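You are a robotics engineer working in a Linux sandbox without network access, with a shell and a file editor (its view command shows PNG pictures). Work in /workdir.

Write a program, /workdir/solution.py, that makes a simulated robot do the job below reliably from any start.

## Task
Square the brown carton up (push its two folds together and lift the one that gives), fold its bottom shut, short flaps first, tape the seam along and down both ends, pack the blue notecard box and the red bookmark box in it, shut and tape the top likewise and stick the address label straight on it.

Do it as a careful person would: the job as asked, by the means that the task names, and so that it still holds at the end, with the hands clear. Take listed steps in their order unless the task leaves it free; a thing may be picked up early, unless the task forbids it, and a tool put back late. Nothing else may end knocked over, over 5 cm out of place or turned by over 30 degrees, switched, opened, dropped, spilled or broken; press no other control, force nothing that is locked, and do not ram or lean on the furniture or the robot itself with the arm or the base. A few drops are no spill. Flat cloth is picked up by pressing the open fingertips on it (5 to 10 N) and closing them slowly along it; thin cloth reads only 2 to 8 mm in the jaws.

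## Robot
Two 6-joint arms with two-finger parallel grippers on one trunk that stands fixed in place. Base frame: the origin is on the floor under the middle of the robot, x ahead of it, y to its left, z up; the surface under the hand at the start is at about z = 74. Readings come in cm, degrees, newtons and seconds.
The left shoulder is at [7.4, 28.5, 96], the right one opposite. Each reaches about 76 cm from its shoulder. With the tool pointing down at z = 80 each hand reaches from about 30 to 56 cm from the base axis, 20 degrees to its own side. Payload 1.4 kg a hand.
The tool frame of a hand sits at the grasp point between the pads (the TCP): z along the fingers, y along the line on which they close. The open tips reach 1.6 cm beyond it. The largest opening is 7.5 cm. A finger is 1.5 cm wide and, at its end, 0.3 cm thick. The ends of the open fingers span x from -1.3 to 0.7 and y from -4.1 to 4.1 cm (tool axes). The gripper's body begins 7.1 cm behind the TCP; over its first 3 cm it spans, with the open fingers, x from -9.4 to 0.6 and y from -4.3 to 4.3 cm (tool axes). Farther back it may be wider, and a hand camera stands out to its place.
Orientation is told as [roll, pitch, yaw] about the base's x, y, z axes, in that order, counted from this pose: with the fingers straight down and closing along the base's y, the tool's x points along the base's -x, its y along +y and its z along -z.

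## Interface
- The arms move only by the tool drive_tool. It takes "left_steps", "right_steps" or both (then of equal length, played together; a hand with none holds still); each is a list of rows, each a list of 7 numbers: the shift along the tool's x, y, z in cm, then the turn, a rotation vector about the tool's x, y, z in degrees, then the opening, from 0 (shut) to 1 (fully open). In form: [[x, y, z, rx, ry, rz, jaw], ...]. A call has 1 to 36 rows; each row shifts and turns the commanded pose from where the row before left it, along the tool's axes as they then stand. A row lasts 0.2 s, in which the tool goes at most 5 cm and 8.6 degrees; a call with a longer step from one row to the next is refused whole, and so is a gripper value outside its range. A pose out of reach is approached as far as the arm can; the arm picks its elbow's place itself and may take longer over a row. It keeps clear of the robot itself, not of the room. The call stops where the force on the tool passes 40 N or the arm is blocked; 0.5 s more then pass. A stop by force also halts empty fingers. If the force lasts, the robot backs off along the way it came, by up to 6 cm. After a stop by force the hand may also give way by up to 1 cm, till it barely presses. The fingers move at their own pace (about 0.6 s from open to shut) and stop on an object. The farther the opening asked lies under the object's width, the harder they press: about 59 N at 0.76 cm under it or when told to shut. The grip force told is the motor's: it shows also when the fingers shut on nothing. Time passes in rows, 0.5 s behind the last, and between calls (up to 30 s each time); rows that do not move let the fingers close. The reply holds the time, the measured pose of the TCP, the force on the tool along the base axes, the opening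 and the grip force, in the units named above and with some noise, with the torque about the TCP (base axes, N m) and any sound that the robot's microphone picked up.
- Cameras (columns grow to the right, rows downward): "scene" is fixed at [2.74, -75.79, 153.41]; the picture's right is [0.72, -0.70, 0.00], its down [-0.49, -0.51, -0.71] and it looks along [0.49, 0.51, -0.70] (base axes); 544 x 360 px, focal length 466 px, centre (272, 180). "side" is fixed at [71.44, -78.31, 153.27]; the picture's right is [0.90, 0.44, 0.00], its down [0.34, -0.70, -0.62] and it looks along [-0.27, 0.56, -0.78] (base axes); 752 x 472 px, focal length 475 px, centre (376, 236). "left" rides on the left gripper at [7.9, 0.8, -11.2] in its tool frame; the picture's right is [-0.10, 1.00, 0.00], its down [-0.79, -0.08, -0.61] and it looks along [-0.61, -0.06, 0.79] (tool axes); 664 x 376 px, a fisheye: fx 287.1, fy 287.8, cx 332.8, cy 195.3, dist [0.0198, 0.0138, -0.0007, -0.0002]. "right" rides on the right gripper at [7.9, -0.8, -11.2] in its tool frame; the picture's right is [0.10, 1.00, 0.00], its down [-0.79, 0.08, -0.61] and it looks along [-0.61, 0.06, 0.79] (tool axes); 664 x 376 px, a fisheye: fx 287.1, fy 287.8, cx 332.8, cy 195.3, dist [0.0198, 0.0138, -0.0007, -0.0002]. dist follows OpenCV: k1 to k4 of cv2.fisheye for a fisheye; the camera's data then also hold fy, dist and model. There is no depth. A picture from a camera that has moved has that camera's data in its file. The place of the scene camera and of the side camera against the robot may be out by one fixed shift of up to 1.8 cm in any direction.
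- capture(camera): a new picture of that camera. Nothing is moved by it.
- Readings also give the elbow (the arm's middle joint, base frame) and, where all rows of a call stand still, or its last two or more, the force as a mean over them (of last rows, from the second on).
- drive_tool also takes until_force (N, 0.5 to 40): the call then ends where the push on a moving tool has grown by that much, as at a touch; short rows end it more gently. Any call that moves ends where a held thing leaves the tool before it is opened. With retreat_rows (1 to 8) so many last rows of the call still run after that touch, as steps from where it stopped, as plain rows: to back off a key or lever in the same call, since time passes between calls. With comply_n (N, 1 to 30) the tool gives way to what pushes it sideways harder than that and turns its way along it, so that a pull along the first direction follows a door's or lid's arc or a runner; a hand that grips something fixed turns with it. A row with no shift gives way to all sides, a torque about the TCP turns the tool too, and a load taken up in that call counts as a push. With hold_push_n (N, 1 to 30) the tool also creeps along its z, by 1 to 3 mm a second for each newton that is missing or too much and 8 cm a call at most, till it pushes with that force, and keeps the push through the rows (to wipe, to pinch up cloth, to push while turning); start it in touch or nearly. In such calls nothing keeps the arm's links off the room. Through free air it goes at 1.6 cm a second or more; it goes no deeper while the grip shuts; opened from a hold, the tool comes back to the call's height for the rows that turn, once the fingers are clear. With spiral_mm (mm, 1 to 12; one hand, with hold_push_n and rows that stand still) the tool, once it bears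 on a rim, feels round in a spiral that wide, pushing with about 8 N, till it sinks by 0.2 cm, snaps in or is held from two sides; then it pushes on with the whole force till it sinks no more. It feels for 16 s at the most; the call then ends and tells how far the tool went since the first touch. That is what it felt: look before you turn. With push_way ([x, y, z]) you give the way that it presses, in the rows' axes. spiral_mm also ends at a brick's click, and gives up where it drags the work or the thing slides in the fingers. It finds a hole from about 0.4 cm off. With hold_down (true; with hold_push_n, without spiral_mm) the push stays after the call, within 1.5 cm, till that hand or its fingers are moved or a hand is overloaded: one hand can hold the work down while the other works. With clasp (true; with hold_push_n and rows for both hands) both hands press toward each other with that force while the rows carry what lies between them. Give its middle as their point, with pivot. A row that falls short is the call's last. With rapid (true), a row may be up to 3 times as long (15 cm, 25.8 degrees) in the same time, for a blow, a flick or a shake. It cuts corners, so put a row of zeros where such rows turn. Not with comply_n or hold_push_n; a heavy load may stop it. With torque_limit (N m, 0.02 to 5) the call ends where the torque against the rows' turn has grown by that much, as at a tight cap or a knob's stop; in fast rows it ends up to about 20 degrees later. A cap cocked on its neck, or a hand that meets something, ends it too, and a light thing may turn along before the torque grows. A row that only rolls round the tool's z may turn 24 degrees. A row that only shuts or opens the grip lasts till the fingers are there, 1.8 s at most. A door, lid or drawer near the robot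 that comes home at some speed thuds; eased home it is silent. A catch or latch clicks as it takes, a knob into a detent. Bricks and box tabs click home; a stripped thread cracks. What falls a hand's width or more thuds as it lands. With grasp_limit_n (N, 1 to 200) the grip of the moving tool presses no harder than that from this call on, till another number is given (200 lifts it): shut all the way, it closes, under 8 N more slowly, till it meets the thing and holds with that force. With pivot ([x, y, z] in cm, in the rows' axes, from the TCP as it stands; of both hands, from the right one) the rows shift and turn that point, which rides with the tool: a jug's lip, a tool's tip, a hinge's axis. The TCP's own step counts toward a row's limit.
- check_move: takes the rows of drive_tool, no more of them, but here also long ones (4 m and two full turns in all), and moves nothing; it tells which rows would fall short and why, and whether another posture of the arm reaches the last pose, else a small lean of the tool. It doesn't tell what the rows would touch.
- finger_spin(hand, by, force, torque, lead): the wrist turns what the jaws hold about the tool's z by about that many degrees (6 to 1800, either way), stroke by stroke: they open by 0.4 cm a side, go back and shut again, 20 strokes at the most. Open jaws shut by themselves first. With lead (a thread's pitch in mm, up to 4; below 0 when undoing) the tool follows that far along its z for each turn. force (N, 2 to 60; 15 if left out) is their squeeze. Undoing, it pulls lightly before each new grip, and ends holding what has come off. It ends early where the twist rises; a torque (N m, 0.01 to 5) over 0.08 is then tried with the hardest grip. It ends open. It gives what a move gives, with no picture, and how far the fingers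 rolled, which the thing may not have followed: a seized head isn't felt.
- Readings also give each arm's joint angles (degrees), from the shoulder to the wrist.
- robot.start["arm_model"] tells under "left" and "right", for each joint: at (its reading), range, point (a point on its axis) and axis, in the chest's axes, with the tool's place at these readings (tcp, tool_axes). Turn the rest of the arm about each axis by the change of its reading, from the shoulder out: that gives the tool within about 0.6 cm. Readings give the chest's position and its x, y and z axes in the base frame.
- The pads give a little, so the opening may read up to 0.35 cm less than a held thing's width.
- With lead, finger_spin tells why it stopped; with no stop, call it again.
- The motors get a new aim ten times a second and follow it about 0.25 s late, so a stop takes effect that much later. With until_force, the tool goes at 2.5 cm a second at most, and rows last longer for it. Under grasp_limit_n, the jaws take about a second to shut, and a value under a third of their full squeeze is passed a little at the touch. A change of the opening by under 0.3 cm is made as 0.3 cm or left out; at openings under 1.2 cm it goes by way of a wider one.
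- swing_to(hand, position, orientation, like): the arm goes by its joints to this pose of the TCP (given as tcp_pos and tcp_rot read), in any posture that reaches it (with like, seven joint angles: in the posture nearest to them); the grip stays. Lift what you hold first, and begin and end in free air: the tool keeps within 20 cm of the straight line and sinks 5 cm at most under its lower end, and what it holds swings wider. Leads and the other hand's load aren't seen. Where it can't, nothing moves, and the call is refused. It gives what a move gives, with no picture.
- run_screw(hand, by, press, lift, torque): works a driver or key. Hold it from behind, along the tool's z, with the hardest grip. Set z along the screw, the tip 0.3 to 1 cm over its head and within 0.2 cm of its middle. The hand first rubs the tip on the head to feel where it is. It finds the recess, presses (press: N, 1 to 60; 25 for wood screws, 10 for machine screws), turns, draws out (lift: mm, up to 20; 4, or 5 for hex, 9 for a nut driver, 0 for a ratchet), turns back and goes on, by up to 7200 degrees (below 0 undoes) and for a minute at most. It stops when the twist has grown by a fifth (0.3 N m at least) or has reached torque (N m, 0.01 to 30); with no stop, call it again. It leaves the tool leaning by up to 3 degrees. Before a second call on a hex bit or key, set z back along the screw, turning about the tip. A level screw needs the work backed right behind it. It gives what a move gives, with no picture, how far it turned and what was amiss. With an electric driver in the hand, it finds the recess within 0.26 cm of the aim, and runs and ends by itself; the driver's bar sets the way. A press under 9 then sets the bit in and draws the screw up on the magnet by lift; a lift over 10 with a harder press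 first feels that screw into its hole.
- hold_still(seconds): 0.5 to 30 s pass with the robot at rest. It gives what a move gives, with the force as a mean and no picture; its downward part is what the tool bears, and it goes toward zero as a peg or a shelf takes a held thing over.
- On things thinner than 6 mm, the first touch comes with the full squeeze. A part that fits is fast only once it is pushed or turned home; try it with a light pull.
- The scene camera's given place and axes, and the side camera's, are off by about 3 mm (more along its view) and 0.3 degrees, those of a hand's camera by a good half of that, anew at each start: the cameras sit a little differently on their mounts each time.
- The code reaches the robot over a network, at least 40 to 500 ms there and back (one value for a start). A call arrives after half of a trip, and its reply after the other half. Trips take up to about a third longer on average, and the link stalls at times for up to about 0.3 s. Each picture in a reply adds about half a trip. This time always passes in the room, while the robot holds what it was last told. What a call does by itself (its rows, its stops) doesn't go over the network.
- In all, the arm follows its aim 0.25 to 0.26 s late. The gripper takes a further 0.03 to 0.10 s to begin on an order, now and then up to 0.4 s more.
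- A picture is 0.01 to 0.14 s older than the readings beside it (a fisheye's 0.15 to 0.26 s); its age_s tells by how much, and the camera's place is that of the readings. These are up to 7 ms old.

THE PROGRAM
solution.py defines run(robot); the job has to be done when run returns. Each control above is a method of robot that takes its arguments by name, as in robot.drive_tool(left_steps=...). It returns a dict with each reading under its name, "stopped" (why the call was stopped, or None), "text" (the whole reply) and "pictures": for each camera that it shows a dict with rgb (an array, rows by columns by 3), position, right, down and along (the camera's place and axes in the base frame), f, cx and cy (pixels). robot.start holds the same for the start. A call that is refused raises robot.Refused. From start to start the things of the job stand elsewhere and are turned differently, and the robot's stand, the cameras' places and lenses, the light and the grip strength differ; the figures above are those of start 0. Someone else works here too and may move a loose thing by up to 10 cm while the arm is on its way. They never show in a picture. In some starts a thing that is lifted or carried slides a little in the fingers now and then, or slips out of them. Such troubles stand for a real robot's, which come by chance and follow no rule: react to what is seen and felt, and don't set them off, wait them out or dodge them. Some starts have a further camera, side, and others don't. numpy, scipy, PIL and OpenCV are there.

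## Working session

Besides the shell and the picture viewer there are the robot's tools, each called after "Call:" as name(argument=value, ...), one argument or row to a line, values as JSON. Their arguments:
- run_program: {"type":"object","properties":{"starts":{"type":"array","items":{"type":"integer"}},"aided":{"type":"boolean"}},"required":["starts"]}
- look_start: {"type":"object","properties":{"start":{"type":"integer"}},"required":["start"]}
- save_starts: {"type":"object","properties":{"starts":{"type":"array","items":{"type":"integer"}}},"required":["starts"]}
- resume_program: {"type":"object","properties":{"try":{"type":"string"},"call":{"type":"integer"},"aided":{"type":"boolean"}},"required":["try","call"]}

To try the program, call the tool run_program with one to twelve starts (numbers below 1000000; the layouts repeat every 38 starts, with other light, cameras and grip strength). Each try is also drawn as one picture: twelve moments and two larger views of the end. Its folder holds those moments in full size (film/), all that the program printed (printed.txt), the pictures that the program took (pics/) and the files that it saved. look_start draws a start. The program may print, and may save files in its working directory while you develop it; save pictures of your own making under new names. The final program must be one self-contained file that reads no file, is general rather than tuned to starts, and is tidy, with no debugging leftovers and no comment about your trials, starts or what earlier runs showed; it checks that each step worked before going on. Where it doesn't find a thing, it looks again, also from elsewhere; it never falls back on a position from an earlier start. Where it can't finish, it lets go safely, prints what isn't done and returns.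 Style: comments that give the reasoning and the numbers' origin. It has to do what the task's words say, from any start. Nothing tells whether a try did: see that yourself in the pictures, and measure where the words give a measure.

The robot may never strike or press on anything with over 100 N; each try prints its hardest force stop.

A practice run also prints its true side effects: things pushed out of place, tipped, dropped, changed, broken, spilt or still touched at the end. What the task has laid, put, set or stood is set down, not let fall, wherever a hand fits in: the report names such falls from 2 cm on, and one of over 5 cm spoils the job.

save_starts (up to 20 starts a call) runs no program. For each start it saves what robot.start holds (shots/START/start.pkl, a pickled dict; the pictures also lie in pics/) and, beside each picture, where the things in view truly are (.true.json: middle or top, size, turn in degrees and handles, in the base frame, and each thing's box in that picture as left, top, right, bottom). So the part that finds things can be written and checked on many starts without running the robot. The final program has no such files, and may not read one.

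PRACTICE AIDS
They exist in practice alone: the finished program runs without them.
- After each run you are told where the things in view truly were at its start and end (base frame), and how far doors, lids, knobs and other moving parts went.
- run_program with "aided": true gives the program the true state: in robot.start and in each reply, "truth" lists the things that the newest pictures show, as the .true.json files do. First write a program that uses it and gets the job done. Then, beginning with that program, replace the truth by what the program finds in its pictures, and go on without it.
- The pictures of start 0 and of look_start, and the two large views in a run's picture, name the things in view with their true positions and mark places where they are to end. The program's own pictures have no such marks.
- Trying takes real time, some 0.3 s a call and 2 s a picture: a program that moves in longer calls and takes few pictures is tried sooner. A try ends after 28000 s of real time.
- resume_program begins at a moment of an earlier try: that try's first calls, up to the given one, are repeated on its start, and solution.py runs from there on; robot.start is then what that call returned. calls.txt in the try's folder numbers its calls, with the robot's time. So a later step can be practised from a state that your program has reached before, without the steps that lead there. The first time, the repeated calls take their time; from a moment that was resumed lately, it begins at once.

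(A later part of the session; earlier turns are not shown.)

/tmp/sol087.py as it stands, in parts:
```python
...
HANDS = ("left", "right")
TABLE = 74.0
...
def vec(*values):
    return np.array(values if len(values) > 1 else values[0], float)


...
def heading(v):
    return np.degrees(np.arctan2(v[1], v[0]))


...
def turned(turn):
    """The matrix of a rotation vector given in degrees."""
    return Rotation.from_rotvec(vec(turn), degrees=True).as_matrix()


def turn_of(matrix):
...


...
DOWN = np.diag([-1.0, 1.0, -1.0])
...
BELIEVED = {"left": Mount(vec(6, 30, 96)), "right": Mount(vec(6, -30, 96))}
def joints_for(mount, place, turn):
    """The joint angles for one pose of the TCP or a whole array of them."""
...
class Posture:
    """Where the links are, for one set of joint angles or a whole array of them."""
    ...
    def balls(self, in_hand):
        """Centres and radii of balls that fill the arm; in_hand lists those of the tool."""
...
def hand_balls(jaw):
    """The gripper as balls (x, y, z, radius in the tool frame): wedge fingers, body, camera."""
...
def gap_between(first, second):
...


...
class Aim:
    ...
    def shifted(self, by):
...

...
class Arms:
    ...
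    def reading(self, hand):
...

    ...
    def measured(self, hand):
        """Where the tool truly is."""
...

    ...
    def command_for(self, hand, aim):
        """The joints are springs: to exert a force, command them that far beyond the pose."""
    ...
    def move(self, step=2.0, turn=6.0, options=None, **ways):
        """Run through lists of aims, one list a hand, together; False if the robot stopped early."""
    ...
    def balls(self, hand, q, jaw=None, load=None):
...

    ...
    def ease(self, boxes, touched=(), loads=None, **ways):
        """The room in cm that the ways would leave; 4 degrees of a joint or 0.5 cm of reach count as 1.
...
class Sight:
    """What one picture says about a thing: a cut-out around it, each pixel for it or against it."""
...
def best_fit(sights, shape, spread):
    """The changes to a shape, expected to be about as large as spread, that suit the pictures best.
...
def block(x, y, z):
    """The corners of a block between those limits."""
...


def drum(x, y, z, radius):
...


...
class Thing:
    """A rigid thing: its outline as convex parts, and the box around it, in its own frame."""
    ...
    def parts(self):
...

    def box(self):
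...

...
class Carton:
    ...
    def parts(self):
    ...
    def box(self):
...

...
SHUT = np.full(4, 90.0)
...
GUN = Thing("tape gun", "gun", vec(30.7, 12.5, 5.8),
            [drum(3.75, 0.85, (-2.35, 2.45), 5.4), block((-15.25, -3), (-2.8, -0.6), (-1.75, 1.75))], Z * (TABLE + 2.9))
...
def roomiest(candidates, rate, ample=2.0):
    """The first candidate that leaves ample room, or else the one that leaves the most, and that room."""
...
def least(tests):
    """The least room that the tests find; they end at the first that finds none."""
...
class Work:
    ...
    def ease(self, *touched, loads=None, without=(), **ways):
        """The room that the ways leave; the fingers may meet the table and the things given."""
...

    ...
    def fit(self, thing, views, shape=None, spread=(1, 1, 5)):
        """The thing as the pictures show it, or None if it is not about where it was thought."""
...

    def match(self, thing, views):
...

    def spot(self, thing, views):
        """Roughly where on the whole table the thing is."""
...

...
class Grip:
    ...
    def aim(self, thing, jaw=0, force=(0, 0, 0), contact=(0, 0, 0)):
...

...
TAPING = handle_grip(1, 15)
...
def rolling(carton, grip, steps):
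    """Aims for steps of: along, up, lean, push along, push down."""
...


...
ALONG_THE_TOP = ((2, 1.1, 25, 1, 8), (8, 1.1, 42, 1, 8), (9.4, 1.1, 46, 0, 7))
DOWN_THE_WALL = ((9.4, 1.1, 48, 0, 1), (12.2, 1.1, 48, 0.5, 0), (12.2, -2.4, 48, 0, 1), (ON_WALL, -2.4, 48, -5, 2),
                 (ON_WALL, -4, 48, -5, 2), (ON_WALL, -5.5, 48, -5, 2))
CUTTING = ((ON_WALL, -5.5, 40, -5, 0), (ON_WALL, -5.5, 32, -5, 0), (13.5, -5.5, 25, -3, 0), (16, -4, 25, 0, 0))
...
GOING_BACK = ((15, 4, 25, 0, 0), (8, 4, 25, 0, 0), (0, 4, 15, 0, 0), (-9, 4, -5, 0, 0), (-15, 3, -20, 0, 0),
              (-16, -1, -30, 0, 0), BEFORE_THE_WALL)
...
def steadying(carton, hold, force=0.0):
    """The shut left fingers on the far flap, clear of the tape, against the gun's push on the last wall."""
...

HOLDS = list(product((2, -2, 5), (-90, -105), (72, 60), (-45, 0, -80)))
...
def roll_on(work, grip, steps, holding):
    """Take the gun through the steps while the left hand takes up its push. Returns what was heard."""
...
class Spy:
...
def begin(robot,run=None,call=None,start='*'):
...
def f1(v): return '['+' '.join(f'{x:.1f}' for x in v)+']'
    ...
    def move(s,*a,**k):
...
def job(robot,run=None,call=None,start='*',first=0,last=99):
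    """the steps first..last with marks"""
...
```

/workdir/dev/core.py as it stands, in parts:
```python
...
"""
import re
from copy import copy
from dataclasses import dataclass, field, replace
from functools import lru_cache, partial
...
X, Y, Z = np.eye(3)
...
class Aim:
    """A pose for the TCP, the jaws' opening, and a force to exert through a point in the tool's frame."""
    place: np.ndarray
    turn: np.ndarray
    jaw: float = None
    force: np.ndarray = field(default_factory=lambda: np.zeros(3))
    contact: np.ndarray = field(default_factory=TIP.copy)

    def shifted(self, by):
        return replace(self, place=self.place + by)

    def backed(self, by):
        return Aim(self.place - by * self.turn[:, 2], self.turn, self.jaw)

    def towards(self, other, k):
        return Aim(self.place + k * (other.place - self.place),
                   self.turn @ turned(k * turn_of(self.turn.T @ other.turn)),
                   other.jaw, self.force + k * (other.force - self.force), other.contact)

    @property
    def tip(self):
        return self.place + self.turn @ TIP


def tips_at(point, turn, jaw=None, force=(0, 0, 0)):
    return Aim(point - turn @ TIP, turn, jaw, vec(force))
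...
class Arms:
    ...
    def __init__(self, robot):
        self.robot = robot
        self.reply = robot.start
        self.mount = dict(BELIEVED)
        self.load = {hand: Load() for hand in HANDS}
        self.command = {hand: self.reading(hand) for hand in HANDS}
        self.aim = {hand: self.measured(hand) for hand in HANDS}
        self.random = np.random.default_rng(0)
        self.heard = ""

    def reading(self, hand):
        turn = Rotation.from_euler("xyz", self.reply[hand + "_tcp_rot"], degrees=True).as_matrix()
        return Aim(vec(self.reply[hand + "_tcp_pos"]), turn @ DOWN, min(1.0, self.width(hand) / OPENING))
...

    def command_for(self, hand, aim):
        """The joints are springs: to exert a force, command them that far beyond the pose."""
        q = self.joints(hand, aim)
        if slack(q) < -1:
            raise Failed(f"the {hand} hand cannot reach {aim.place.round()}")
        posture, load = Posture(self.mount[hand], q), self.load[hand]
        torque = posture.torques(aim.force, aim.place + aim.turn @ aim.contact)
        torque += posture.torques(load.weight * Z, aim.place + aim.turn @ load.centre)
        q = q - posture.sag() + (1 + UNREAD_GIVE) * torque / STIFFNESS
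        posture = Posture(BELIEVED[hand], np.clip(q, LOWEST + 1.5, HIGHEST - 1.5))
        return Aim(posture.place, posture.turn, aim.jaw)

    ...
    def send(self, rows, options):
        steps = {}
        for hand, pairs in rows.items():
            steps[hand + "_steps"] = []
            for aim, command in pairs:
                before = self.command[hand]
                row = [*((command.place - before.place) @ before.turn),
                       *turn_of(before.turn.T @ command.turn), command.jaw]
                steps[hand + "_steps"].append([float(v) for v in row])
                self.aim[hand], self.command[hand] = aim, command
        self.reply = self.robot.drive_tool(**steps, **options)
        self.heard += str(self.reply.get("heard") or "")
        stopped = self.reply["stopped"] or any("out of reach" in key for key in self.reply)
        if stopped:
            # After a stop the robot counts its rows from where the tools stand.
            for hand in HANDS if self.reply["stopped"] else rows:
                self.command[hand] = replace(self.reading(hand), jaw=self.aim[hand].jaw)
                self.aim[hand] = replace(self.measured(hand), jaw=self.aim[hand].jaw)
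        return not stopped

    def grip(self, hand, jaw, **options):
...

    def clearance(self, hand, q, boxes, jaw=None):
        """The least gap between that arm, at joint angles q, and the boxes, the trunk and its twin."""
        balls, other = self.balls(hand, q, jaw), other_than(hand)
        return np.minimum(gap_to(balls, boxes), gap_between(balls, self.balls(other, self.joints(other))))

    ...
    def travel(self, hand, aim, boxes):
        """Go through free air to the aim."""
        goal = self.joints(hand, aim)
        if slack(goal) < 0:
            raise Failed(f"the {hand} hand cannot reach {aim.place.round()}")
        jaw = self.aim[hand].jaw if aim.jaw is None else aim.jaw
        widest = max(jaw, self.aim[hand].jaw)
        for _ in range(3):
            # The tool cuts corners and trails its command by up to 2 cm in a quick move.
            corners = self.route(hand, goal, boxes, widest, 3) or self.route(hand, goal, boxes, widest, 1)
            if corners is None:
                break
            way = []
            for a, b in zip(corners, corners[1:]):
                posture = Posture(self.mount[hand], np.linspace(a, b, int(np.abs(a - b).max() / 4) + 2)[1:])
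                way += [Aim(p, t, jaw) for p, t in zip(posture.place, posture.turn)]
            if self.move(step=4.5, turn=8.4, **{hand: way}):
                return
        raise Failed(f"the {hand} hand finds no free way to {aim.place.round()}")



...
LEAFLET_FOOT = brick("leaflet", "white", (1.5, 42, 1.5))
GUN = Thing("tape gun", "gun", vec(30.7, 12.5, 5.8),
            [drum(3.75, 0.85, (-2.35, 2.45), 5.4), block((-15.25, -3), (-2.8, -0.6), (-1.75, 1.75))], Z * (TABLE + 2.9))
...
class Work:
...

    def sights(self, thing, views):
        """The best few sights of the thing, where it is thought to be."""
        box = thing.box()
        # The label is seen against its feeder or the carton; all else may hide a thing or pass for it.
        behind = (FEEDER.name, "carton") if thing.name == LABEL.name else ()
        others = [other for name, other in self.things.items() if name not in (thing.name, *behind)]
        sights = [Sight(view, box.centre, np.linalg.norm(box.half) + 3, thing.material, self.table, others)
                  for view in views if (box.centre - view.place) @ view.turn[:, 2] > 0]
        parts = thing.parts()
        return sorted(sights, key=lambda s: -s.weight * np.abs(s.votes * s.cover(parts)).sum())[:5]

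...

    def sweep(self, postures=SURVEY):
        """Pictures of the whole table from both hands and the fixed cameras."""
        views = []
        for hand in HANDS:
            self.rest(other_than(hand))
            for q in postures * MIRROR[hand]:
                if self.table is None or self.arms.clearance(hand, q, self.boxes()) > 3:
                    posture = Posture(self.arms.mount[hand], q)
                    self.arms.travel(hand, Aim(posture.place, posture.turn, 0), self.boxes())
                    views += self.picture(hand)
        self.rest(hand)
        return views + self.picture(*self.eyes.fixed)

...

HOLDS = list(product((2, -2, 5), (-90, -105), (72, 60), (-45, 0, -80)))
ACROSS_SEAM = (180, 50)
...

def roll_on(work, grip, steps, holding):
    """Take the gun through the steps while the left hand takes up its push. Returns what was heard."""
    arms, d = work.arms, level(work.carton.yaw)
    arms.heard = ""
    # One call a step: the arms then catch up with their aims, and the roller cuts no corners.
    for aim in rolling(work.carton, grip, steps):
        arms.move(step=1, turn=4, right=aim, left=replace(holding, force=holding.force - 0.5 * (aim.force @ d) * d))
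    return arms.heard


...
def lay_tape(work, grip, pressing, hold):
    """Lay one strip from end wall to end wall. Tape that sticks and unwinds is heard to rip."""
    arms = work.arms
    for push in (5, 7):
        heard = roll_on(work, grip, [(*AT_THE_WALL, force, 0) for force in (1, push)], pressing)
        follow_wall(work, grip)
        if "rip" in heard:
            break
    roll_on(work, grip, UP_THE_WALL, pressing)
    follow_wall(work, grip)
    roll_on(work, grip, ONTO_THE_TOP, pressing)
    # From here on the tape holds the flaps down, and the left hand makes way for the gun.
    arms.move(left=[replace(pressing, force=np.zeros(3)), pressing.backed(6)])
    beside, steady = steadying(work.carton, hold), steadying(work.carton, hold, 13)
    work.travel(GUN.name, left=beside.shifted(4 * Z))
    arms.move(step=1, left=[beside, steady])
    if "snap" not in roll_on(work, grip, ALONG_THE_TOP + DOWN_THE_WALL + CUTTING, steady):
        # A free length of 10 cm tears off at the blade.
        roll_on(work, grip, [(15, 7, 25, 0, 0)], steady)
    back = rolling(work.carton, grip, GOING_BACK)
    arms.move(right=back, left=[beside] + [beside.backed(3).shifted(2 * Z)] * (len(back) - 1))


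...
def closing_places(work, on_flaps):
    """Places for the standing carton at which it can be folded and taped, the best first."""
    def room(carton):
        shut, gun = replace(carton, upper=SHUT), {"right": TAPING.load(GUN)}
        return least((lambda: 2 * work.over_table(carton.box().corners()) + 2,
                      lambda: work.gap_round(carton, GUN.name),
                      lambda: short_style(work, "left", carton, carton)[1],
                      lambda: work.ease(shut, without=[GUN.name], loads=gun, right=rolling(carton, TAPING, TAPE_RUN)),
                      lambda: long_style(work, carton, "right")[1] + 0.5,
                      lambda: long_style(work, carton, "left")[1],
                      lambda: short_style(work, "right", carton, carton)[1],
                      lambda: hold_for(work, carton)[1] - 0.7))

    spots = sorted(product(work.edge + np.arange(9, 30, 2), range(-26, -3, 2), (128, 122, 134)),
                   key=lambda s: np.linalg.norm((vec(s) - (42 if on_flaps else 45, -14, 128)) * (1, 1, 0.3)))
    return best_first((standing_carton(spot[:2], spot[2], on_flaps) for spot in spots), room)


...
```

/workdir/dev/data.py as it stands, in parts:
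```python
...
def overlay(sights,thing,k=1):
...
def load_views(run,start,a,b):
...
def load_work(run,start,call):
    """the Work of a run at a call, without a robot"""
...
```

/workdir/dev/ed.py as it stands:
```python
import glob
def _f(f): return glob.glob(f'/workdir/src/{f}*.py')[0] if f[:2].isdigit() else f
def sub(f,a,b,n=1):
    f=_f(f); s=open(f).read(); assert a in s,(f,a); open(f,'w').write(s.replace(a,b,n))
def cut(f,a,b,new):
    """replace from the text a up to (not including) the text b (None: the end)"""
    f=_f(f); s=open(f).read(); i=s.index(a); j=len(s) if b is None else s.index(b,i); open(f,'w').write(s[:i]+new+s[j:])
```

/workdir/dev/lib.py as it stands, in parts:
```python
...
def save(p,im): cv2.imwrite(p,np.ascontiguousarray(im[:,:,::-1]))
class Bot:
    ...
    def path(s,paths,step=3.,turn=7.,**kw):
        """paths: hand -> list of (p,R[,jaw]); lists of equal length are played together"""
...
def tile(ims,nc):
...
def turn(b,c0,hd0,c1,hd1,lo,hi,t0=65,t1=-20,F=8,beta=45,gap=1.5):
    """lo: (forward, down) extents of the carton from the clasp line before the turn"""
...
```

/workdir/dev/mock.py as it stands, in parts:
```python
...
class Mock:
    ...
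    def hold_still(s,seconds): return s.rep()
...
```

```bash
cd /workdir && PYTHONPATH=dev python3 - <<'E'
from ed import *
sub('10',"""        self.random = np.random.default_rng(0)
        self.heard = \"\"
""","""        self.random = np.random.default_rng(0)
        self.heard = ""
        # Hands whose command is known only roughly, as the robot has cut their rows short.
        self.adrift = set()
""")
sub('10',"""        stopped = self.reply["stopped"] or any("out of reach" in key for key in self.reply)
        if stopped:
            # After a stop the robot counts its rows from where the tools stand.
            for hand in HANDS if self.reply["stopped"] else rows:
                self.command[hand] = replace(self.reading(hand), jaw=self.aim[hand].jaw)
                self.aim[hand] = replace(self.measured(hand), jaw=self.aim[hand].jaw)
        return not stopped
""","""        self.adrift |= {hand for hand in rows if any(key.startswith(hand + " hand out of reach") for key in self.reply)}
        if self.reply["stopped"]:
            # After a stop the robot counts its rows from where the tools stand.
            for hand in HANDS:
                self.command[hand] = replace(self.reading(hand), jaw=self.aim[hand].jaw)
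                self.aim[hand] = replace(self.measured(hand), jaw=self.aim[hand].jaw)
        return not self.reply["stopped"]

    def anchor(self, hand):
        \"\"\"Rows are relative, so an error in the command would stay. In free air, give it absolutely.\"\"\"
        command = self.command[hand]
        angles = Rotation.from_matrix(command.turn @ DOWN).as_euler("xyz", degrees=True)
        self.reply = self.robot.swing_to(hand=hand, position=command.place.tolist(), orientation=angles.tolist(),
                                         like=self.reply[hand + "_joint angles"])
        self.adrift.discard(hand)
""")
E
cat > x/e.py <<'E'
def run(robot):
    w=begin(robot,87,239,2); A=w.arms; A.adrift=set()
    def show(t):
        print(t,S.r['t'],' '.join(f"{h[0]} r-c{f1(A.reading(h).place-A.command[h].place)} {f1(turn_of(A.reading(h).turn@A.command[h].turn.T))}" for h in HANDS))
    show('before')
    for h in HANDS:
        A.anchor(h); show('anchored '+h); print(A.reply['text'][:300].replace('\n',' | '))
        A.reply=S.hold_still(seconds=1); show('still')
    for d in (Z,-Z,X,-X):
        A.move(**{h:A.aim[h].shifted(2*d) for h in HANDS}); show('moved')
    for h in HANDS:
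        A.anchor(h); show('anchored '+h)
E
python3 dev/build.py x/e.py; cat lg; cat dev/mock.py | head -80
```

```text
#!/bin/bash
# lg [run[:start]...]: logs, without the sounds
[ -z "$1" ] && set -- $(ls /workdir/runs | tail -1 | cut -d_ -f1)
for r in "$@"; do s=${r#*:}; [ "$s" = "$r" ] && s='*'; for d in /workdir/runs/$(printf %03d $((10#${r%:*})))_start$s; do echo "--- $(basename $d)"
sed -E 's/dz-?0.00 //; s/ th90//; s/np.float64//g; s/ [BT]:-?0,-?0,-?0,-?0//g; s/ B:90,90,90,90//; s/-0\.0([] ,])/0\1/g; s/0\.0([] ])/0\1/g; s/ gun true-believed/ g/; s/([0-9])\.([] ])/\1\2/g; s/ cpu=[0-9]+//; s/^== ([0-9]+) [a-z_]+: call ([0-9]+) t=.*/=\1@\2/; s/  +/ /g' $d/log.txt | cut -c1-200 | awk '/HEARD (rip|snap)/{next} /^=[0-9]/{h=h" "$0;next} {if(h)print h;h="";print} END{if(h)print h}'; done; done
"""dry run of solution.py without physics: python3 dev/mock.py LAYOUT... [-v]   (a resumed experiment ignores LAYOUT)"""
import sys,runpy,pickle,os,io,contextlib,traceback,time; sys.path.insert(0,'/workdir/dev')
import numpy as np, lib
from scipy.spatial.transform import Rotation as Ro
class Refused(Exception): pass
class Mock:
    Refused=Refused
    def __init__(s,n):
        s.start=pickle.load(open(f'/workdir/shots/{n}/start.pkl','rb')); s.r=dict(s.start); s.n=s.rows=s.pics=0
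        s.cmd={h:(np.array(s.r[h+'_tcp_pos']),lib.rpy2R(s.r[h+'_tcp_rot'])) for h in('left','right')}
    def resume(s,r,command):
        s.start={**s.start,**r}; s.r=dict(s.start); s.cmd={h:(a.place,a.turn) for h,a in command.items()}
    def rep(s):
        s.n+=1; s.r=dict(s.r); s.r['t']+=1
        for h,(p,R) in s.cmd.items(): s.r[h+'_tcp_pos']=list(p); s.r[h+'_tcp_rot']=list(lib.R2rpy(R))
        s.r['stopped']=None; s.r['heard']='rip'; return s.r
    def drive_tool(s,left_steps=None,right_steps=None,**kw):
        s.rows+=len(left_steps or right_steps)
        assert not(left_steps and right_steps) or len(left_steps)==len(right_steps)
        for h,rows in(('left',left_steps),('right',right_steps)):
            if rows is None: continue
            assert 1<=len(rows)<=36
            p,R=s.cmd[h]
            for r in rows:
                r=np.array(r); assert np.linalg.norm(r[:3])<=5 and np.linalg.norm(r[3:6])<=8.6 and 0<=r[6]<=1,r
                p=p+R@r[:3]; R=R@Ro.from_rotvec(r[3:6],degrees=True).as_matrix()
            s.r[h+'_grip_width']=7.5*r[6]; s.cmd[h]=(p,R)
        return s.rep()
    def hold_still(s,seconds): return s.rep()
os.makedirs('/tmp/mock',exist_ok=True); os.chdir('/tmp/mock')
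args=[a for a in sys.argv[1:] if a!='-v']
for n in(range(38) if args==['all'] else map(int,args or ['0'])):
    G={'__name__':'sol'}; sys.modules['sol']=type(sys)('sol'); exec(compile(open('/workdir/solution.py').read(),'/workdir/solution.py','exec'),G); g=type('g',(),G); m=Mock(n); W=G['Work']
    def survey(w):
        L=pickle.load(open('/workdir/dev/layouts.pkl','rb'))[n]; laid=G['laid']
        lo,hi=np.array((L['edge'],-78,64.)),np.array((95.7,max(L['gun'][1]+94,L['blue'][1]+8,L['red'][1]+8),74)); w.table=G['Box']((lo+hi)/2,np.eye(3),(hi-lo)/2)
        w.note(G['leaflet_at'](laid(G['LEAFLET_FOOT'],*L['leaf'])))
        for t,k in((G['GUN'],'gun'),(G['GOODS'][0],'blue'),(G['GOODS'][1],'red'),(G['LABEL'],'label')): w.note(laid(t,*L[k]))
        w.note(G['feeder_under'](w.things['label'])); w.note(G['lying_carton'](L['carton'][:2],L['carton'][2],G['FLAT'])); w.rest('left','right')
    def picture(s,*c): m.pics+=len(c); return []
    G["STEPS"]=(("survey",survey),)+G["STEPS"][1:]; W.picture=picture; W.fit=lambda s,t,*a,**k:t; W.match=lambda *a:1; G["best_fit"]=lambda s,shape,spread:shape(0*spread); G["bare_share"]=lambda *a:0; G["lies_inside"]=lambda w,g:True; G["survey"]=survey; check=G['check']; choose=G['choose']; notes=[]
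    G['check']=lambda ok,why: check(ok,why) if 'no room' in why else None
    def spy(what,c,rate,*a,**k):
        t=time.time(); r=choose(what,c,rate,*a,**k); e=rate(r)
        if e<min(1.5,k.get('ample',9)) or time.time()-t>5: notes.append(f'{what}={e:.1f}/{time.time()-t:.0f}s')
        return r
    G['choose']=spy; G['MOCK']=True; t=time.time(); out=io.StringIO(); res='ok'
    with contextlib.redirect_stdout(sys.stdout if '-v' in sys.argv else out):
        try: G['run'](m)
        except Exception as e: res=f'{type(e).__name__} {e} @'+'>'.join(f'{f.name}:{f.lineno}' for f in traceback.extract_tb(e.__traceback__)[1:] if 'solution' in f.filename)
    say=[l for l in out.getvalue().splitlines() if l.startswith(('Not done','Trying','>'))]
    print(n,res,f'{m.n}c {m.rows}r {m.pics}p {time.time()-t:.0f}s',*notes,*say)
```

Call:
resume_program(
  try="087_start2",
  call=239,
  aided=true,
)

```text
start 2: the program ran to its end; ended at 500 s after 10 calls; force stops 0; side effects: none; picture: runs/088_start2/film.png
truly, at the start (base frame, cm): brown carton middle [41.3, -8.2, 74.2], turned -99.0 degrees; blue notecard box middle [36.7, 18.8, 75.6], turned -68.0 degrees; brown carton inside top [37.1, -7.6, 81.6], turned -99.0 degrees; red bookmark box middle [45.1, 33.5, 75.3], turned -93.0 degrees; address label middle [57.6, 18.1, 81.5], turned -97.0 degrees; brown carton front bottom flap middle [32.9, -6.9, 74.2], turned to 0.0 degrees (shut 90.0, open 0.0); brown carton left bottom flap middle [33.8, -3.8, 74.8], turned to 0.0 degrees (shut 90.0, open 0.0); brown carton back bottom flap middle [30.7, -21.3, 75.1], turned to 0.0 degrees (shut 90.0, open 0.0); brown carton left wall middle [41.8, -5.0, 74.8], turned to 2.0 degrees (shut 90.0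, open 0.0); brown carton back wall middle [39.1, -22.6, 75.1], turned to 178.0 degrees (shut 90.0, open 0.0); brown carton right bottom flap middle [30.6, -24.6, 74.4], turned to -0.0 degrees (shut 90.0, open 0.0); brown carton right wall middle [38.6, -25.8, 74.4], turned to 2.0 degrees (shut 90.0, open 0.0); brown carton left top flap middle [49.8, -6.2, 74.8], turned to 0.0 degrees (shut 90.0, open 0.0); brown carton front top flap middle [49.7, -9.5, 74.2], turned to 0.0 degrees (shut 90.0, open 0.0); brown carton back top flap middle [47.5, -23.8, 75.1], turned to 0.0 degrees (shut 90.0, open 0.0); label feeder middle [61.1, 17.6, 77.7], turned -97.0 degrees
truly, at the end (base frame, cm): brown carton middle [31.0, -15.5, 86.1], turned -50.0 degrees; blue notecard box middle [36.7, 18.8, 75.6], turned -68.0 degrees; brown carton inside top [36.7, -10.8, 90.4], turned -50.0 degrees; red bookmark box middle [45.1, 33.5, 75.3], turned -93.0 degrees; address label middle [57.6, 18.1, 81.5], turned -97.0 degrees; red tape gun middle [38.2, -55.0, 76.9], turned 29.0 degrees; brown carton left bottom flap middle [32.3, -5.6, 90.6], turned to 90.0 degrees (shut 90.0, open 0.0); brown carton back bottom flap middle [39.9, -8.7, 90.9], turned to 90.3 degrees (shut 90.0, open 0.0); brown carton front bottom flap middle [33.9, -13.1, 90.9], turned to 90.2 degrees (shut 90.0, open 0.0); brown carton left wall middle [30.1, -2.7, 86.1], turned to 88.0 degrees (shut 90.0, open 0.0); brown carton back wall middle [42.8, -6.4, 86.1], turned to 92.0 degrees (shut 90.0, open 0.0); brown carton right bottom flap middle [41.5, -16.2, 90.6], turned to 90.0 degrees (shut 90.0, open 0.0); brown carton left top flap middle [30.1, -2.7, 78.0], turned to -0.0 degrees (shut 90.0, open 0.0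); brown carton right wall middle [43.7, -19.2, 86.1], turned to 88.0 degrees (shut 90.0, open 0.0); brown carton back top flap middle [42.8, -6.4, 77.6], turned to 0.2 degrees (shut 90.0, open 0.0); brown carton front top flap middle [31.0, -15.5, 77.6], turned to 0.3 degrees (shut 90.0, open 0.0)
truly, parts that move: brown carton front bottom flap turns from 90 (shut) to 0 (open) degrees: 0 at the start, -1.4 to 90.3 on the way, 90.2 at the end; brown carton left bottom flap turns from 90 (shut) to 0 (open) degrees: 0 at the start, -16.9 to 147.1 on the way, 90 at the end; brown carton back bottom flap turns from 90 (shut) to 0 (open) degrees: 0 at the start, -26.1 to 90.3 on the way, 90.3 at the end; brown carton left wall turns from 90 (shut) to 0 (open) degrees: 2 at the start, 2 to 100.8 on the way, 88 at the end; brown carton back wall turns from 90 (shut) to 0 (open) degrees: 178 at the start, 79.2 to 178 on the way, 92 at the end; brown carton right bottom flap turns from 90 (shut) to 0 (open) degrees: -0 at the start, -0 to 145.6 on the way, 90 at the end; brown carton right wall turns from 90 (shut) to 0 (open) degrees: 2 at the start, 2 to 100.8 on the way, 88 at the end; brown carton left top flap turns from 90 (shut) to 0 (open) degrees: 0 at the start, 0 to 0 on the way, -0 at the end
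```

```bash
cd /workdir && ./lg 88
```

```text
--- 088_start2
before 489.4 l r-c[-0.3 -1.9 -6.7] [12.1 2.6 3.6] r r-c[-0.4 0.5 0] [1.8 -1.8 -1.3]
anchored left 490.5 l r-c[0.1 -0.1 0] [-0.1 0.1 0.3] r r-c[-0.4 0.5 0] [1.8 -1.8 -1.3]
t: 490.5 | left_tcp_pos: [36.1, -1.2, 104.09] | left_tcp_rot: [-28.8, -14.4, -13.3] | left_wrist_force: [1.2, -0.2, 0.6] | left_wrist_torque: [0.05, 0.02, -0.01] | left_grip_width: 0 | left_gripper_fo
still 492.2 l r-c[0.1 0 0] [0 -0.1 0.1] r r-c[-0.4 0.5 0] [1.8 -1.8 -1.3]
anchored right 493.1 l r-c[0.1 0 0] [0 -0.1 0.1] r r-c[-0.1 -0.2 0.2] [-0.1 -0.3 -0.3]
t: 493.1 | left_tcp_pos: [36.13, -1.16, 104.07] | left_tcp_rot: [-28.7, -14.5, -13.6] | left_wrist_force: [0.2, -0.1, 0.3] | left_wrist_torque: [0.0, -0.01, -0.01] | left_grip_width: 0 | left_gripper_
still 494.7 l r-c[0.1 0 0] [0 -0.1 0.1] r r-c[0 -0.1 0.2] [-0.1 -0.3 -0.2]
moved 495.8 l r-c[0 0.2 0.1] [0 -0.3 0.1] r r-c[-0.1 0 -0.3] [0.6 0.2 -0.2]
moved 496.9 l r-c[0.1 0.1 -0.2] [0.3 0.4 -0.1] r r-c[0.1 -0.1 0.3] [-0.1 -0.3 -0.1]
moved 497.7 l r-c[-0.1 0.1 0.1] [-0.1 -0.1 0] r r-c[-0.1 0 0.1] [0.2 -0.1 0.1]
moved 498.6 l r-c[0.1 0.1 -0.2] [0.1 0.3 0] r r-c[0 0.1 -0.3] [0.7 0.2 0.1]
anchored left 499.5 l r-c[0.1 0.1 -0.2] [0.1 0.4 -0.2] r r-c[0 0.2 -0.3] [0.8 0.3 0.1]
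anchored right 500.3 l r-c[0.1 0.1 -0.2] [0.1 0.4 -0.2] r r-c[0 0.2 -0.3] [0.8 0.3 0.1]
```

```bash
cd /workdir && PYTHONPATH=dev python3 - <<'E'
from ed import *
sub('10',"""            # After a stop the robot counts its rows from where the tools stand.
            for hand in HANDS:
""","""            # After a stop the robot counts its rows from where the tools stand.
            self.adrift = set(HANDS)
            for hand in HANDS:
""")
sub('10',"""        self.reply = self.robot.swing_to(hand=hand, position=command.place.tolist(), orientation=angles.tolist(),
                                         like=self.reply[hand + "_joint angles"])
        self.adrift.discard(hand)
""","""        with suppress(self.robot.Refused):
            self.reply = self.robot.swing_to(hand=hand, position=command.place.tolist(), orientation=angles.tolist(),
                                             like=self.reply[hand + "_joint angles"])
            self.adrift.discard(hand)
""")
sub('00',"import re\n","import re\nfrom contextlib import suppress\n")
sub('10',"""            if self.move(step=4.5, turn=8.4, **{hand: way}):
                return
""","""            if self.move(step=4.5, turn=8.4, **{hand: way}):
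                return self.anchor(hand) if hand in self.adrift else None
""")
sub('10',"def command_for(self, hand, aim):","def command_for(self, hand, aim, load=None):")
sub('10',"posture, load = Posture(self.mount[hand], q), self.load[hand]","posture, load = Posture(self.mount[hand], q), load or self.load[hand]")
sub('10',"""    def clearance(self, hand""","""    def commanded_balls(self, hand, way, load=None):
        \"\"\"The arm along a way as the robot sees it when it keeps its arms apart: at its commands.\"\"\"
        commands = [self.command_for(hand, aim, load) for aim in way]
        q = joints_for(BELIEVED[hand], vec([one.place for one in commands]), vec([one.turn for one in commands]))
        return Posture(BELIEVED[hand], q).balls(hand_balls(0))

    def clearance(self, hand""")
cut('70',"HOLDS = list(","def roll_on(",'''HOLDS = list(product((5, 2, -2), (-105, -90), (72, 60), (-80, -45, 0)))
HOLDING_FORCE = 13
ACROSS_SEAM = (180, 50)


def hold_for(work, carton):
    """The best way for the left hand to steady the carton while the gun passes, and the room left."""
    arms, load = work.arms, TAPING.load(GUN)
    way = rolling(carton, TAPING, ALONG_THE_TOP + DOWN_THE_WALL + CUTTING + GOING_BACK)
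    gun_arm = arms.commanded_balls("right", way, load)

    def rate(hold):
        steady = steadying(carton, hold, HOLDING_FORCE)
        # The robot lets the right fingers come no nearer than 5.2 cm to the left elbow.
        return least((lambda: work.ease(replace(carton, upper=SHUT), without=[GUN.name], loads={"right": load},
                                        right=way, left=steady),
                      lambda: gap_between(arms.commanded_balls("left", [steady]), gun_arm).min() - 5.2))

    return roomiest(HOLDS, rate, 2.7)


''')
sub('70',"steadying(work.carton, hold, 13)","steadying(work.carton, hold, HOLDING_FORCE)")
sub('90',"range(-26, -3, 2), (128, 122, 134)),","range(-26, -3, 2), (130, 124, 135)),")
sub('90',"(42 if on_flaps else 45, -14, 128)","(41 if on_flaps else 44, -17, 130)")
E
grep -n "def cut" -A8 dev/ed.py; cat x/full.py; ./pv 87:33 scene,side 246-260 4 0.6 2>&1 | tail -1; cat pv
```

```text
5:def cut(f,a,b,new):
6-    """replace from the text a up to (not including) the text b (None: the end)"""
7-    f=_f(f); s=open(f).read(); i=s.index(a); j=len(s) if b is None else s.index(b,i); open(f,'w').write(s[:i]+new+s[j:])
def run(robot): job(robot)
ValueError: invalid literal for int() with base 10: '246-260'
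#!/usr/bin/env python3
"""pv RUN cam[,cam] n [cols] [scale]: the last n raw pictures"""
import sys; sys.path.insert(0,'/workdir/dev')
from lib import *
a=sys.argv[1:]; ps=[p['rgb'] for c in a[1].split(',') for p in pics(a[0],c)[-int(a[2]):]]
k=float(a[4]) if len(a)>4 else 1
save('/workdir/v/a.png',tile([cv2.resize(p,None,fx=k,fy=k,interpolation=cv2.INTER_AREA) for p in ps],int(a[3]) if len(a)>3 else 2))
```

```bash
cd /workdir && ./lg 87:33 | tail -12; python3 dev/gunhist.py 87 238 250 33 | cut -c1-220; ./pv 87:33 scene,side 1 2 1.0
```

```text
 =3@128
 #145 seen [42.0 -14.3 86.2] hd126 c109 [0 0 0 0] m0.98 | [42.0 -14.4 86.1] hd126 sh71 B:0,-0,0,-8 T:1,0,1,-0
 =4@145
 #166 seen [42.3 -14.9 86.2] hd126 c93 [ 77 70 -1 -12] m0.97 | [42.3 -15.0 86.1] hd125 sh87 B:87,74,1,-10 T:1,0,1,1
 =5@166
 #196 seen [41.8 -14.3 86.2] hd125 c93 [84 86 47 48] m0.95 | [41.8 -14.4 86.1] hd124 sh88 B:88,88,49,48 T:1,0,1,1
 =6@196
 #246 STOP stopped in row 7 (right hand): the held thing left the tool; the commanded pose is now the measured one
Trying again: stopped in row 7 (right hand): the held thing left the tool; the commanded pose is now the measured one
Trying again: the tape gun is not to be seen
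Trying again: the tape gun is not to be seen
Not done 7 taping the bottom: the tape gun is not to be seen #430
#238 | [11.9 -0.1 -2.3] lean48 | [11.7 0.1 -2.6] lean48 true-bel [0.4 0.0 0.3] F [-4.2 -0.5 -1.6] rip [ 79.   4. 121. -14. -54. -33.]
#239 | [11.9 -0.1 -3.9] lean48 | [11.7 0.2 -3.9] lean48 true-bel [0.3 0.1 0.3] F [-4.8 -1.2 -2.2]  [ 79.   5. 124. -18. -54. -33.]
#240 | [11.9 -0.1 -5.4] lean48 | [11.7 0.1 -5.4] lean48 true-bel [0.4 0.0 0.3] F [-4.8 -1.1 -2.3] rip [ 79.   7. 126. -22. -54. -33.]
#241 | [11.9 -0.1 -5.4] lean40 | [11.8 -0.1 -5.5] lean40 true-bel [0.4 0.0 0.3] F [-4.2 0.2 0.5] snap [ 75.  -0. 127. -16. -48. -26.]
#242 | [11.9 -0.1 -5.4] lean32 | [12.0 -0.3 -5.3] lean32 true-bel [0.3 0.1 0.3] F [-5.0 -0.4 -0.4]  [ 70.  -7. 129. -11. -41. -20.]
#243 | [13.7 -0.1 -5.4] lean25 | [12.3 -0.1 -5.1] lean27 true-bel [0.4 -0.1 0.3] F [-1.4 1.2 0.6]  [ 67. -10. 128.  -8. -37. -14.]
#244 | [16.2 -0.2 -3.9] lean25 | [16.2 -0.3 -3.8] lean25 true-bel [0.1 -0.0 0.4] F [0.1 0.3 0.2]  [ 71.  -7. 122.  -3. -41. -12.]
#245 | [-15.8 0.1 -4.9] lean-35 | [-15.6 0.0 -4.6] lean-35 true-bel [-0.1 -0.2 0.3] F [-1.5 -0.3 -0.6]  [-26.  37.  79.   8.  66.   7.]
#246 | [-47.1 -3.7 -7.0] lean-105 | [-23.3 -5.5 -9.5] lean-33 true-bel [9.3 3.1 -8.0] F [-31.8 72.9 -19.9]  [-52.  50.  79.  45.  22.  83.]
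#247 | [-23.1 -4.8 -8.9] lean-38 | [-23.1 -4.8 -8.9] lean-38 true-bel [9.8 2.2 -7.6] F [0.0 -0.0 -4.3]  [-26.  41.  86.  -5.  66.  12.]
#248 | [-23.1 -4.8 -8.9] lean-38 | [-23.1 -4.8 -8.9] lean-38 true-bel [9.8 2.2 -7.6] F [0.0 0.0 -4.3]  [-26.  41.  86.  -5.  66.  12.]
#249 | [-23.1 -4.8 -8.9] lean-38 | [-23.1 -4.8 -8.9] lean-38 true-bel [9.9 2.2 -7.6] F [0.0 -0.2 -4.3]  [-26.  41.  86.  -5.  66.  12.]
#250 | [-24.6 -0.2 -4.9] lean-38 | [-24.6 -0.1 -5.2] lean-38 true-bel [11.4 -2.5 -11.2] F [-0.1 0.2 -3.5]  [-32.  35.  85.  10.  71.   4.]
```

View /workdir/v/a.png

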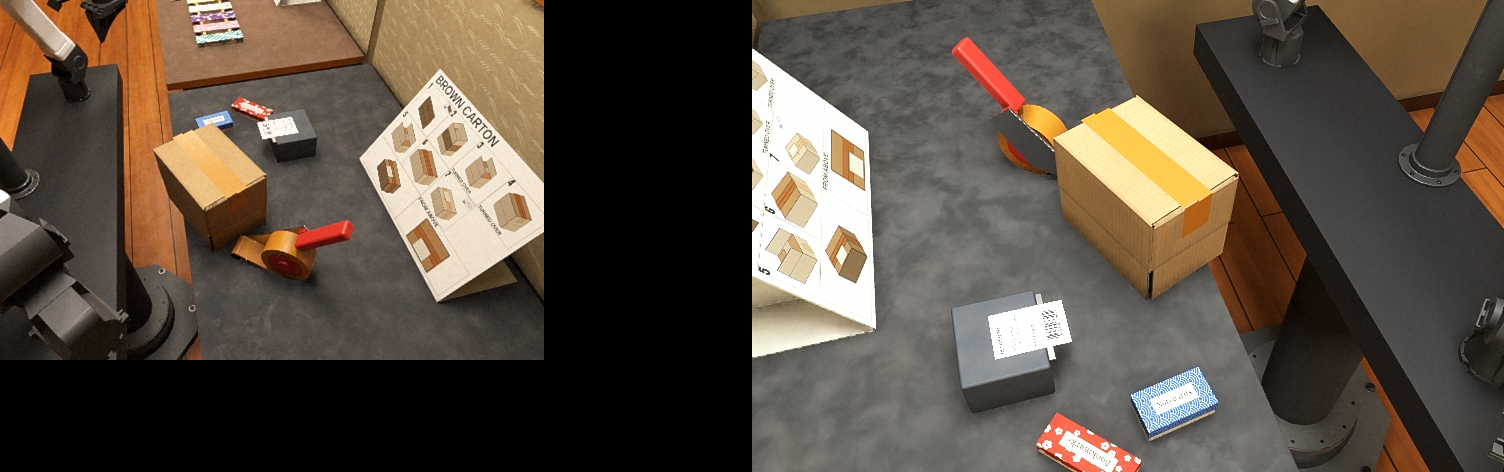

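```bash
cd /workdir && cat dev/data.py | head -70; ls runs/087_start33/views | awk -F_ '$1>=246 && $1<=300' | tr '\n' ' '; ls runs/087_start6/views | awk -F_ '($1>=335 && $1<=348)||($1>=513 && $1<=526)||($1>=721 && $1<=734)' | tr '\n' ' '; for n in 345 523 731; do python3 dev/th.py 87 6 "red tape gun" $n $n | cut -c1-200; done
```

```text
"""calibrated survey views of saved runs"""
import sys,pickle,glob,os,json; sys.path.insert(0,'/workdir/dev')
from core import *
import lib
np.set_printoptions(precision=2,suppress=True,linewidth=170)
class Fake:
    def __init__(s,start): s.start=pickle.load(open(f'/workdir/shots/{start%38}/start.pkl','rb'))
def survey(d):
    start=int(d.split('start')[-1]); f=d+'/cal.pkl'
    r=Fake(start); a=Arms(r); e=Eyes(r,a)
    if os.path.exists(f): T,V,a.mount,e.seat=pickle.load(open(f,'rb'))
    else: T,V,e.told=pickle.load(open(d+'/views.pkl','rb'))
    W=[]
    for v in V: w=View.__new__(View); w.__dict__.update(v); W.append(w)
    if not os.path.exists(f):
        e.seat=dict(e.told); calibrate(e,W); pickle.dump((T,[w.__dict__ for w in W],a.mount,e.seat),open(f,'wb'))
    for w in W: table_in(w)
    return T,W,e

def overlay(sights,thing,k=1):
    o=[]
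    for s in sights:
        im=np.clip(s.colours,0,255).astype('u1'); vt=np.stack([np.clip(-s.votes,0,1)*160,np.clip(s.votes,0,1)*200,(s.votes==0)*120],-1).astype('u1')
        cs,_=cv2.findContours(s.cover(thing.parts()),cv2.RETR_LIST,cv2.CHAIN_APPROX_NONE)
        cv2.drawContours(im,cs,-1,(0,255,255),1); cv2.drawContours(vt,cs,-1,(255,255,255),1)
        o+=[cv2.resize(x,(int(220*k),)*2) for x in(im,vt)]
    return o

def load_views(run,start,a,b):
    o=[]
    for f in sorted(glob.glob(f'/workdir/runs/{run:03d}_start{start}/views/*.pkl')):
        if a<=int(os.path.basename(f)[:4])<=b:
            d=pickle.load(open(f,'rb')); v=View.__new__(View); v.__dict__.update(d); v.rgb=cv2.imdecode(d['rgb'],1)
            v.hidden=np.unpackbits(d['hidden'])[:v.rgb.shape[0]*v.rgb.shape[1]].reshape(v.rgb.shape[:2]); v.n=int(os.path.basename(f)[:4]); o.append(v)
    return o
def load_work(run,start,call):
    """the Work of a run at a call, without a robot"""
    import core
    G=dict(vars(core)); exec(open('/workdir/dev/harness.py').read(),G)
    n,r,T,off,stt=G['states'](run,start)[call]; w=Work.__new__(Work); w.arms=Arms(Fake(0)); w.eyes=Eyes.__new__(Eyes)
    for o,d in zip((w,w.arms,w.eyes),G['thaw'](stt)): o.__dict__.update(d)
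    w.arms.reply=r; w.T=T; w.off=off
    return w
0255_right.pkl 0257_scene.pkl 0258_side.pkl 0262_left.pkl 0265_left.pkl 0268_left.pkl 0271_left.pkl 0274_left.pkl 0278_left.pkl 0281_left.pkl 0284_left.pkl 0288_right.pkl 0291_right.pkl 0294_right.pkl 0297_right.pkl 0344_right.pkl 0346_scene.pkl 0347_side.pkl 0522_right.pkl 0524_scene.pkl 0525_side.pkl 0730_right.pkl 0732_scene.pkl 0733_side.pkl 345 t639 [49.5, -52.7, 76.9] 61.0 0 L [15. 41. 96.] 0.0 R [ 36. -46. 101.] 0.0
523 t930 [56.6, -28.7, 76.9] 139.0 0 L [15. 41. 96.] 0.0 R [ 40. -39. 101.] 0.0
731 t1322 [49.6, -57.2, 76.9] 43.0 0 L [ 14.  41. 100.] 5.12 R [ 39. -46. 101.] 0.0
```

```bash
cd /workdir && PYTHONPATH=dev python3 - <<'E'
from ed import *
sub('30',"""    @property
    def yaw(self):
        return heading(self.turn[:, 0])


def brick(""","""    def tumbled(self, change):
        return replace(self, place=self.place + change[:3], turn=turned(change[3:]) @ self.turn)

    @property
    def yaw(self):
        return heading(self.turn[:, 0])


def brick(""")
cut('30','GUN = Thing(',None,'''ROLL = vec(3.75, 0.85, 0)
GUN = Thing("tape gun", "gun", vec(30.7, 12.5, 5.8),
            [drum(*ROLL[:2], (-2.35, 2.45), 5.4), block((-15.25, -3), (-2.8, -0.6), (-1.75, 1.75))], Z * (TABLE + 2.9))
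# What the roll looks like from above, however the gun lies: at least this patch.
ANY_ROLL = Thing(GUN.name, "gun", vec(9, 9, 2), [drum(0, 0, (-1, 1), 4.5)], Z * (TABLE + 4.3))
''')
sub('40',"""    def sweep(self,""","""    def fallen_gun(self, views):
        \"\"\"A gun that has been dropped may lie on either face, stand on its edge or lean on something.\"\"\"
        roll = self.spot(ANY_ROLL, views).place
        sights = self.sights(replace(GUN, place=roll), views, 24)

        def score(gun):
            return sum(sight.score(gun.parts()) for sight in sights)

        guns = (replace(GUN, place=roll - turn @ ROLL, turn=turn) for turn in Rotation.random(1500, 0).as_matrix())
        guns = sorted((gun for gun in guns if gun.parts()[1][:, 2].min() > TABLE - 2), key=score)[-4:]
        # Lying on a face is by far the likeliest, so it wins unless another posture is clearly better.
        flats = [max((replace(GUN, turn=turn, place=vec(*(roll - turn @ ROLL)[:2], GUN.place[2]))
                      for turn in (turned(Z * yaw) @ turned(X * over) for yaw in range(0, 360, 6))), key=score)
                 for over in (0, 180)]
        fits = [(best_fit(sights, gun.slid, vec(1.5, 1.5, 6)), 1.08) for gun in flats]
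        fits += [(best_fit(sights, gun.tumbled, vec(1.5, 1.5, 1.5, 12, 12, 12)), 1) for gun in guns]
        gun = max(fits, key=lambda fit: score(fit[0]) * fit[1])[0]
        return gun if self.match(gun, views) > 0.5 else None

    def sweep(self,""")
sub('40',"def sights(self, thing, views):","def sights(self, thing, views, radius=None):")
sub('40',"""        sights = [Sight(view, box.centre, np.linalg.norm(box.half) + 3, thing.material, self.table, others)
""","""        sights = [Sight(view, box.centre, radius or np.linalg.norm(box.half) + 3, thing.material, self.table, others)
""")
E
cat > x/e.py <<'E'
def run(robot): job(robot)
E
python3 dev/build.py x/e.py; cat > /tmp/g.py <<'E'
import sys,time; sys.path.insert(0,'/workdir/dev')
from data import *
o=[]
for s,a,b in((33,255,258),(33,255,257),(33,255,297),(6,344,347),(6,344,346),(6,522,525),(6,522,524),(6,730,732)):
    W=load_work(87,s,b); V=load_views(87,s,a,b); t=time.time(); g=W.fallen_gun(V); T=W.T['red tape gun']
    print(s,b,f'{time.time()-t:.1f}s',g and (g.place.round(1),round(g.yaw),g.turn[2].round(2),round(W.match(g,V),2)),'true',(vec(T['centre'])+W.off).round(1),T.get('yaw'),T.get('tilt'))
    if g and b in(258,525): o+=overlay(W.sights(g,V),g)
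lib.save('/workdir/v/a.png',lib.tile(o,6))
E
python3 /tmp/g.py
```

```text
33 258 1.0s (array([ 49.9, -26.1,  82.1]), 148, array([-0.76, -0.05, -0.65]), np.float64(0.82)) true [ 51.4 -28.8  82.7] 144.0 90
33 257 0.7s (array([ 54.5, -28.2,  84.8]), 25, array([-0.56,  0.64, -0.52]), np.float64(0.76)) true [ 51.4 -28.8  82.7] 144.0 90
33 297 1.8s (array([ 51.2, -28.6,  82.8]), 144, array([-0.75, -0.66,  0.  ]), np.float64(0.8)) true [ 51.4 -28.8  82.7] 144.0 90
6 347 1.0s (array([ 49.3, -52.9,  76.9]), 61, array([0., 0., 1.]), np.float64(0.93)) true [ 49.1 -52.9  76.9] 61.0 0
6 346 0.7s (array([ 49.4, -52.9,  76.9]), 61, array([0., 0., 1.]), np.float64(0.92)) true [ 49.1 -52.9  76.9] 61.0 0
6 525 0.9s (array([ 56. , -28.9,  76.9]), 141, array([0., 0., 1.]), np.float64(0.86)) true [ 56.2 -28.9  76.9] 139.0 0
6 524 0.7s (array([ 55.8, -28.6,  76.9]), 140, array([0., 0., 1.]), np.float64(0.77)) true [ 56.2 -28.9  76.9] 139.0 0
6 732 0.7s (array([ 49.4, -57.5,  76.9]), 43, array([0., 0., 1.]), np.float64(0.92)) true [ 49.2 -57.4  76.9] 43.0 0
```

View /workdir/v/a.png

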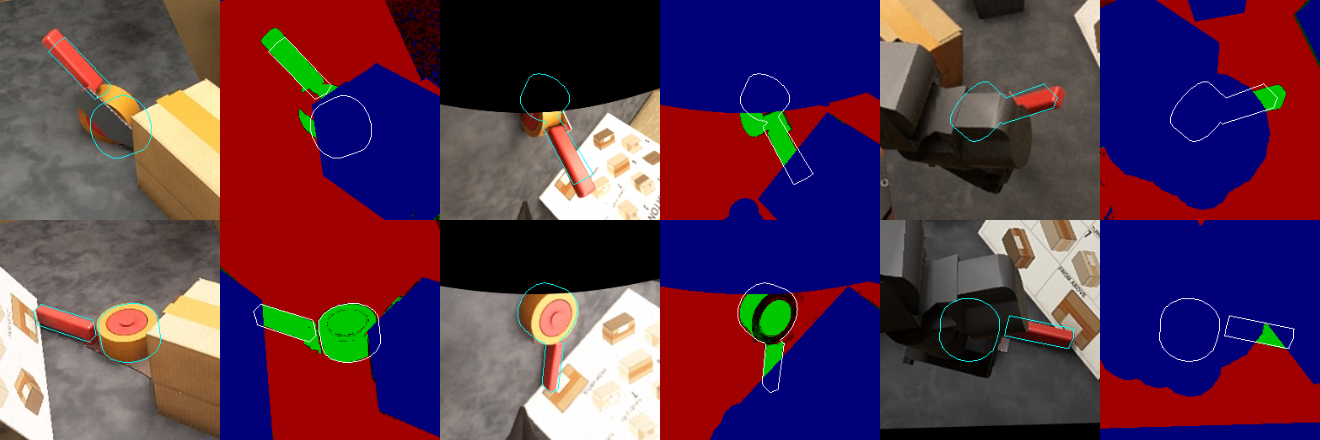

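```bash
cd /workdir && cat > /tmp/h.py <<'E'
import sys; sys.path.insert(0,'/workdir/dev')
from data import *
a=sys.argv[1:]; last=None
import core
G=dict(vars(core)); exec(open('/workdir/dev/harness.py').read(),G); X=G['states'](int(a[0]),a[1])
for n in range(int(a[2]),int(a[3])+1):
    if n not in X: continue
    _,r,T,off,stt=X[n]; c=G['thaw'](stt)[0]['things']['carton']; t=(vec(T['brown carton left wall']['centre'])+T['brown carton right wall']['centre'])/2+off
    s=f"bel {c.place.round(1)} true {t.round(1)} hd{heading(vec(T['brown carton left wall']['centre'])-T['brown carton right wall']['centre']):.0f}"
    if s!=last: print(n,s)
    last=s
E
cp /tmp/h.py dev/ch.py; python3 dev/ch.py 87 33 196 262
```

```text
196 bel [ 41.8 -14.3  86.2] true [ 41.8 -14.4  86.1] hd124
198 bel [ 41.8 -14.3  86.2] true [ 41.7 -14.5  86.1] hd124
220 bel [ 41.8 -14.3  86.2] true [ 41.6 -14.5  86.1] hd124
221 bel [ 41.8 -14.3  86.2] true [ 41.3 -13.6  86.1] hd125
222 bel [ 41.2 -13.4  86.2] true [ 41.3 -13.6  86.1] hd125
246 bel [ 41.2 -13.4  86.2] true [36.6 -7.  86.1] hd114
```

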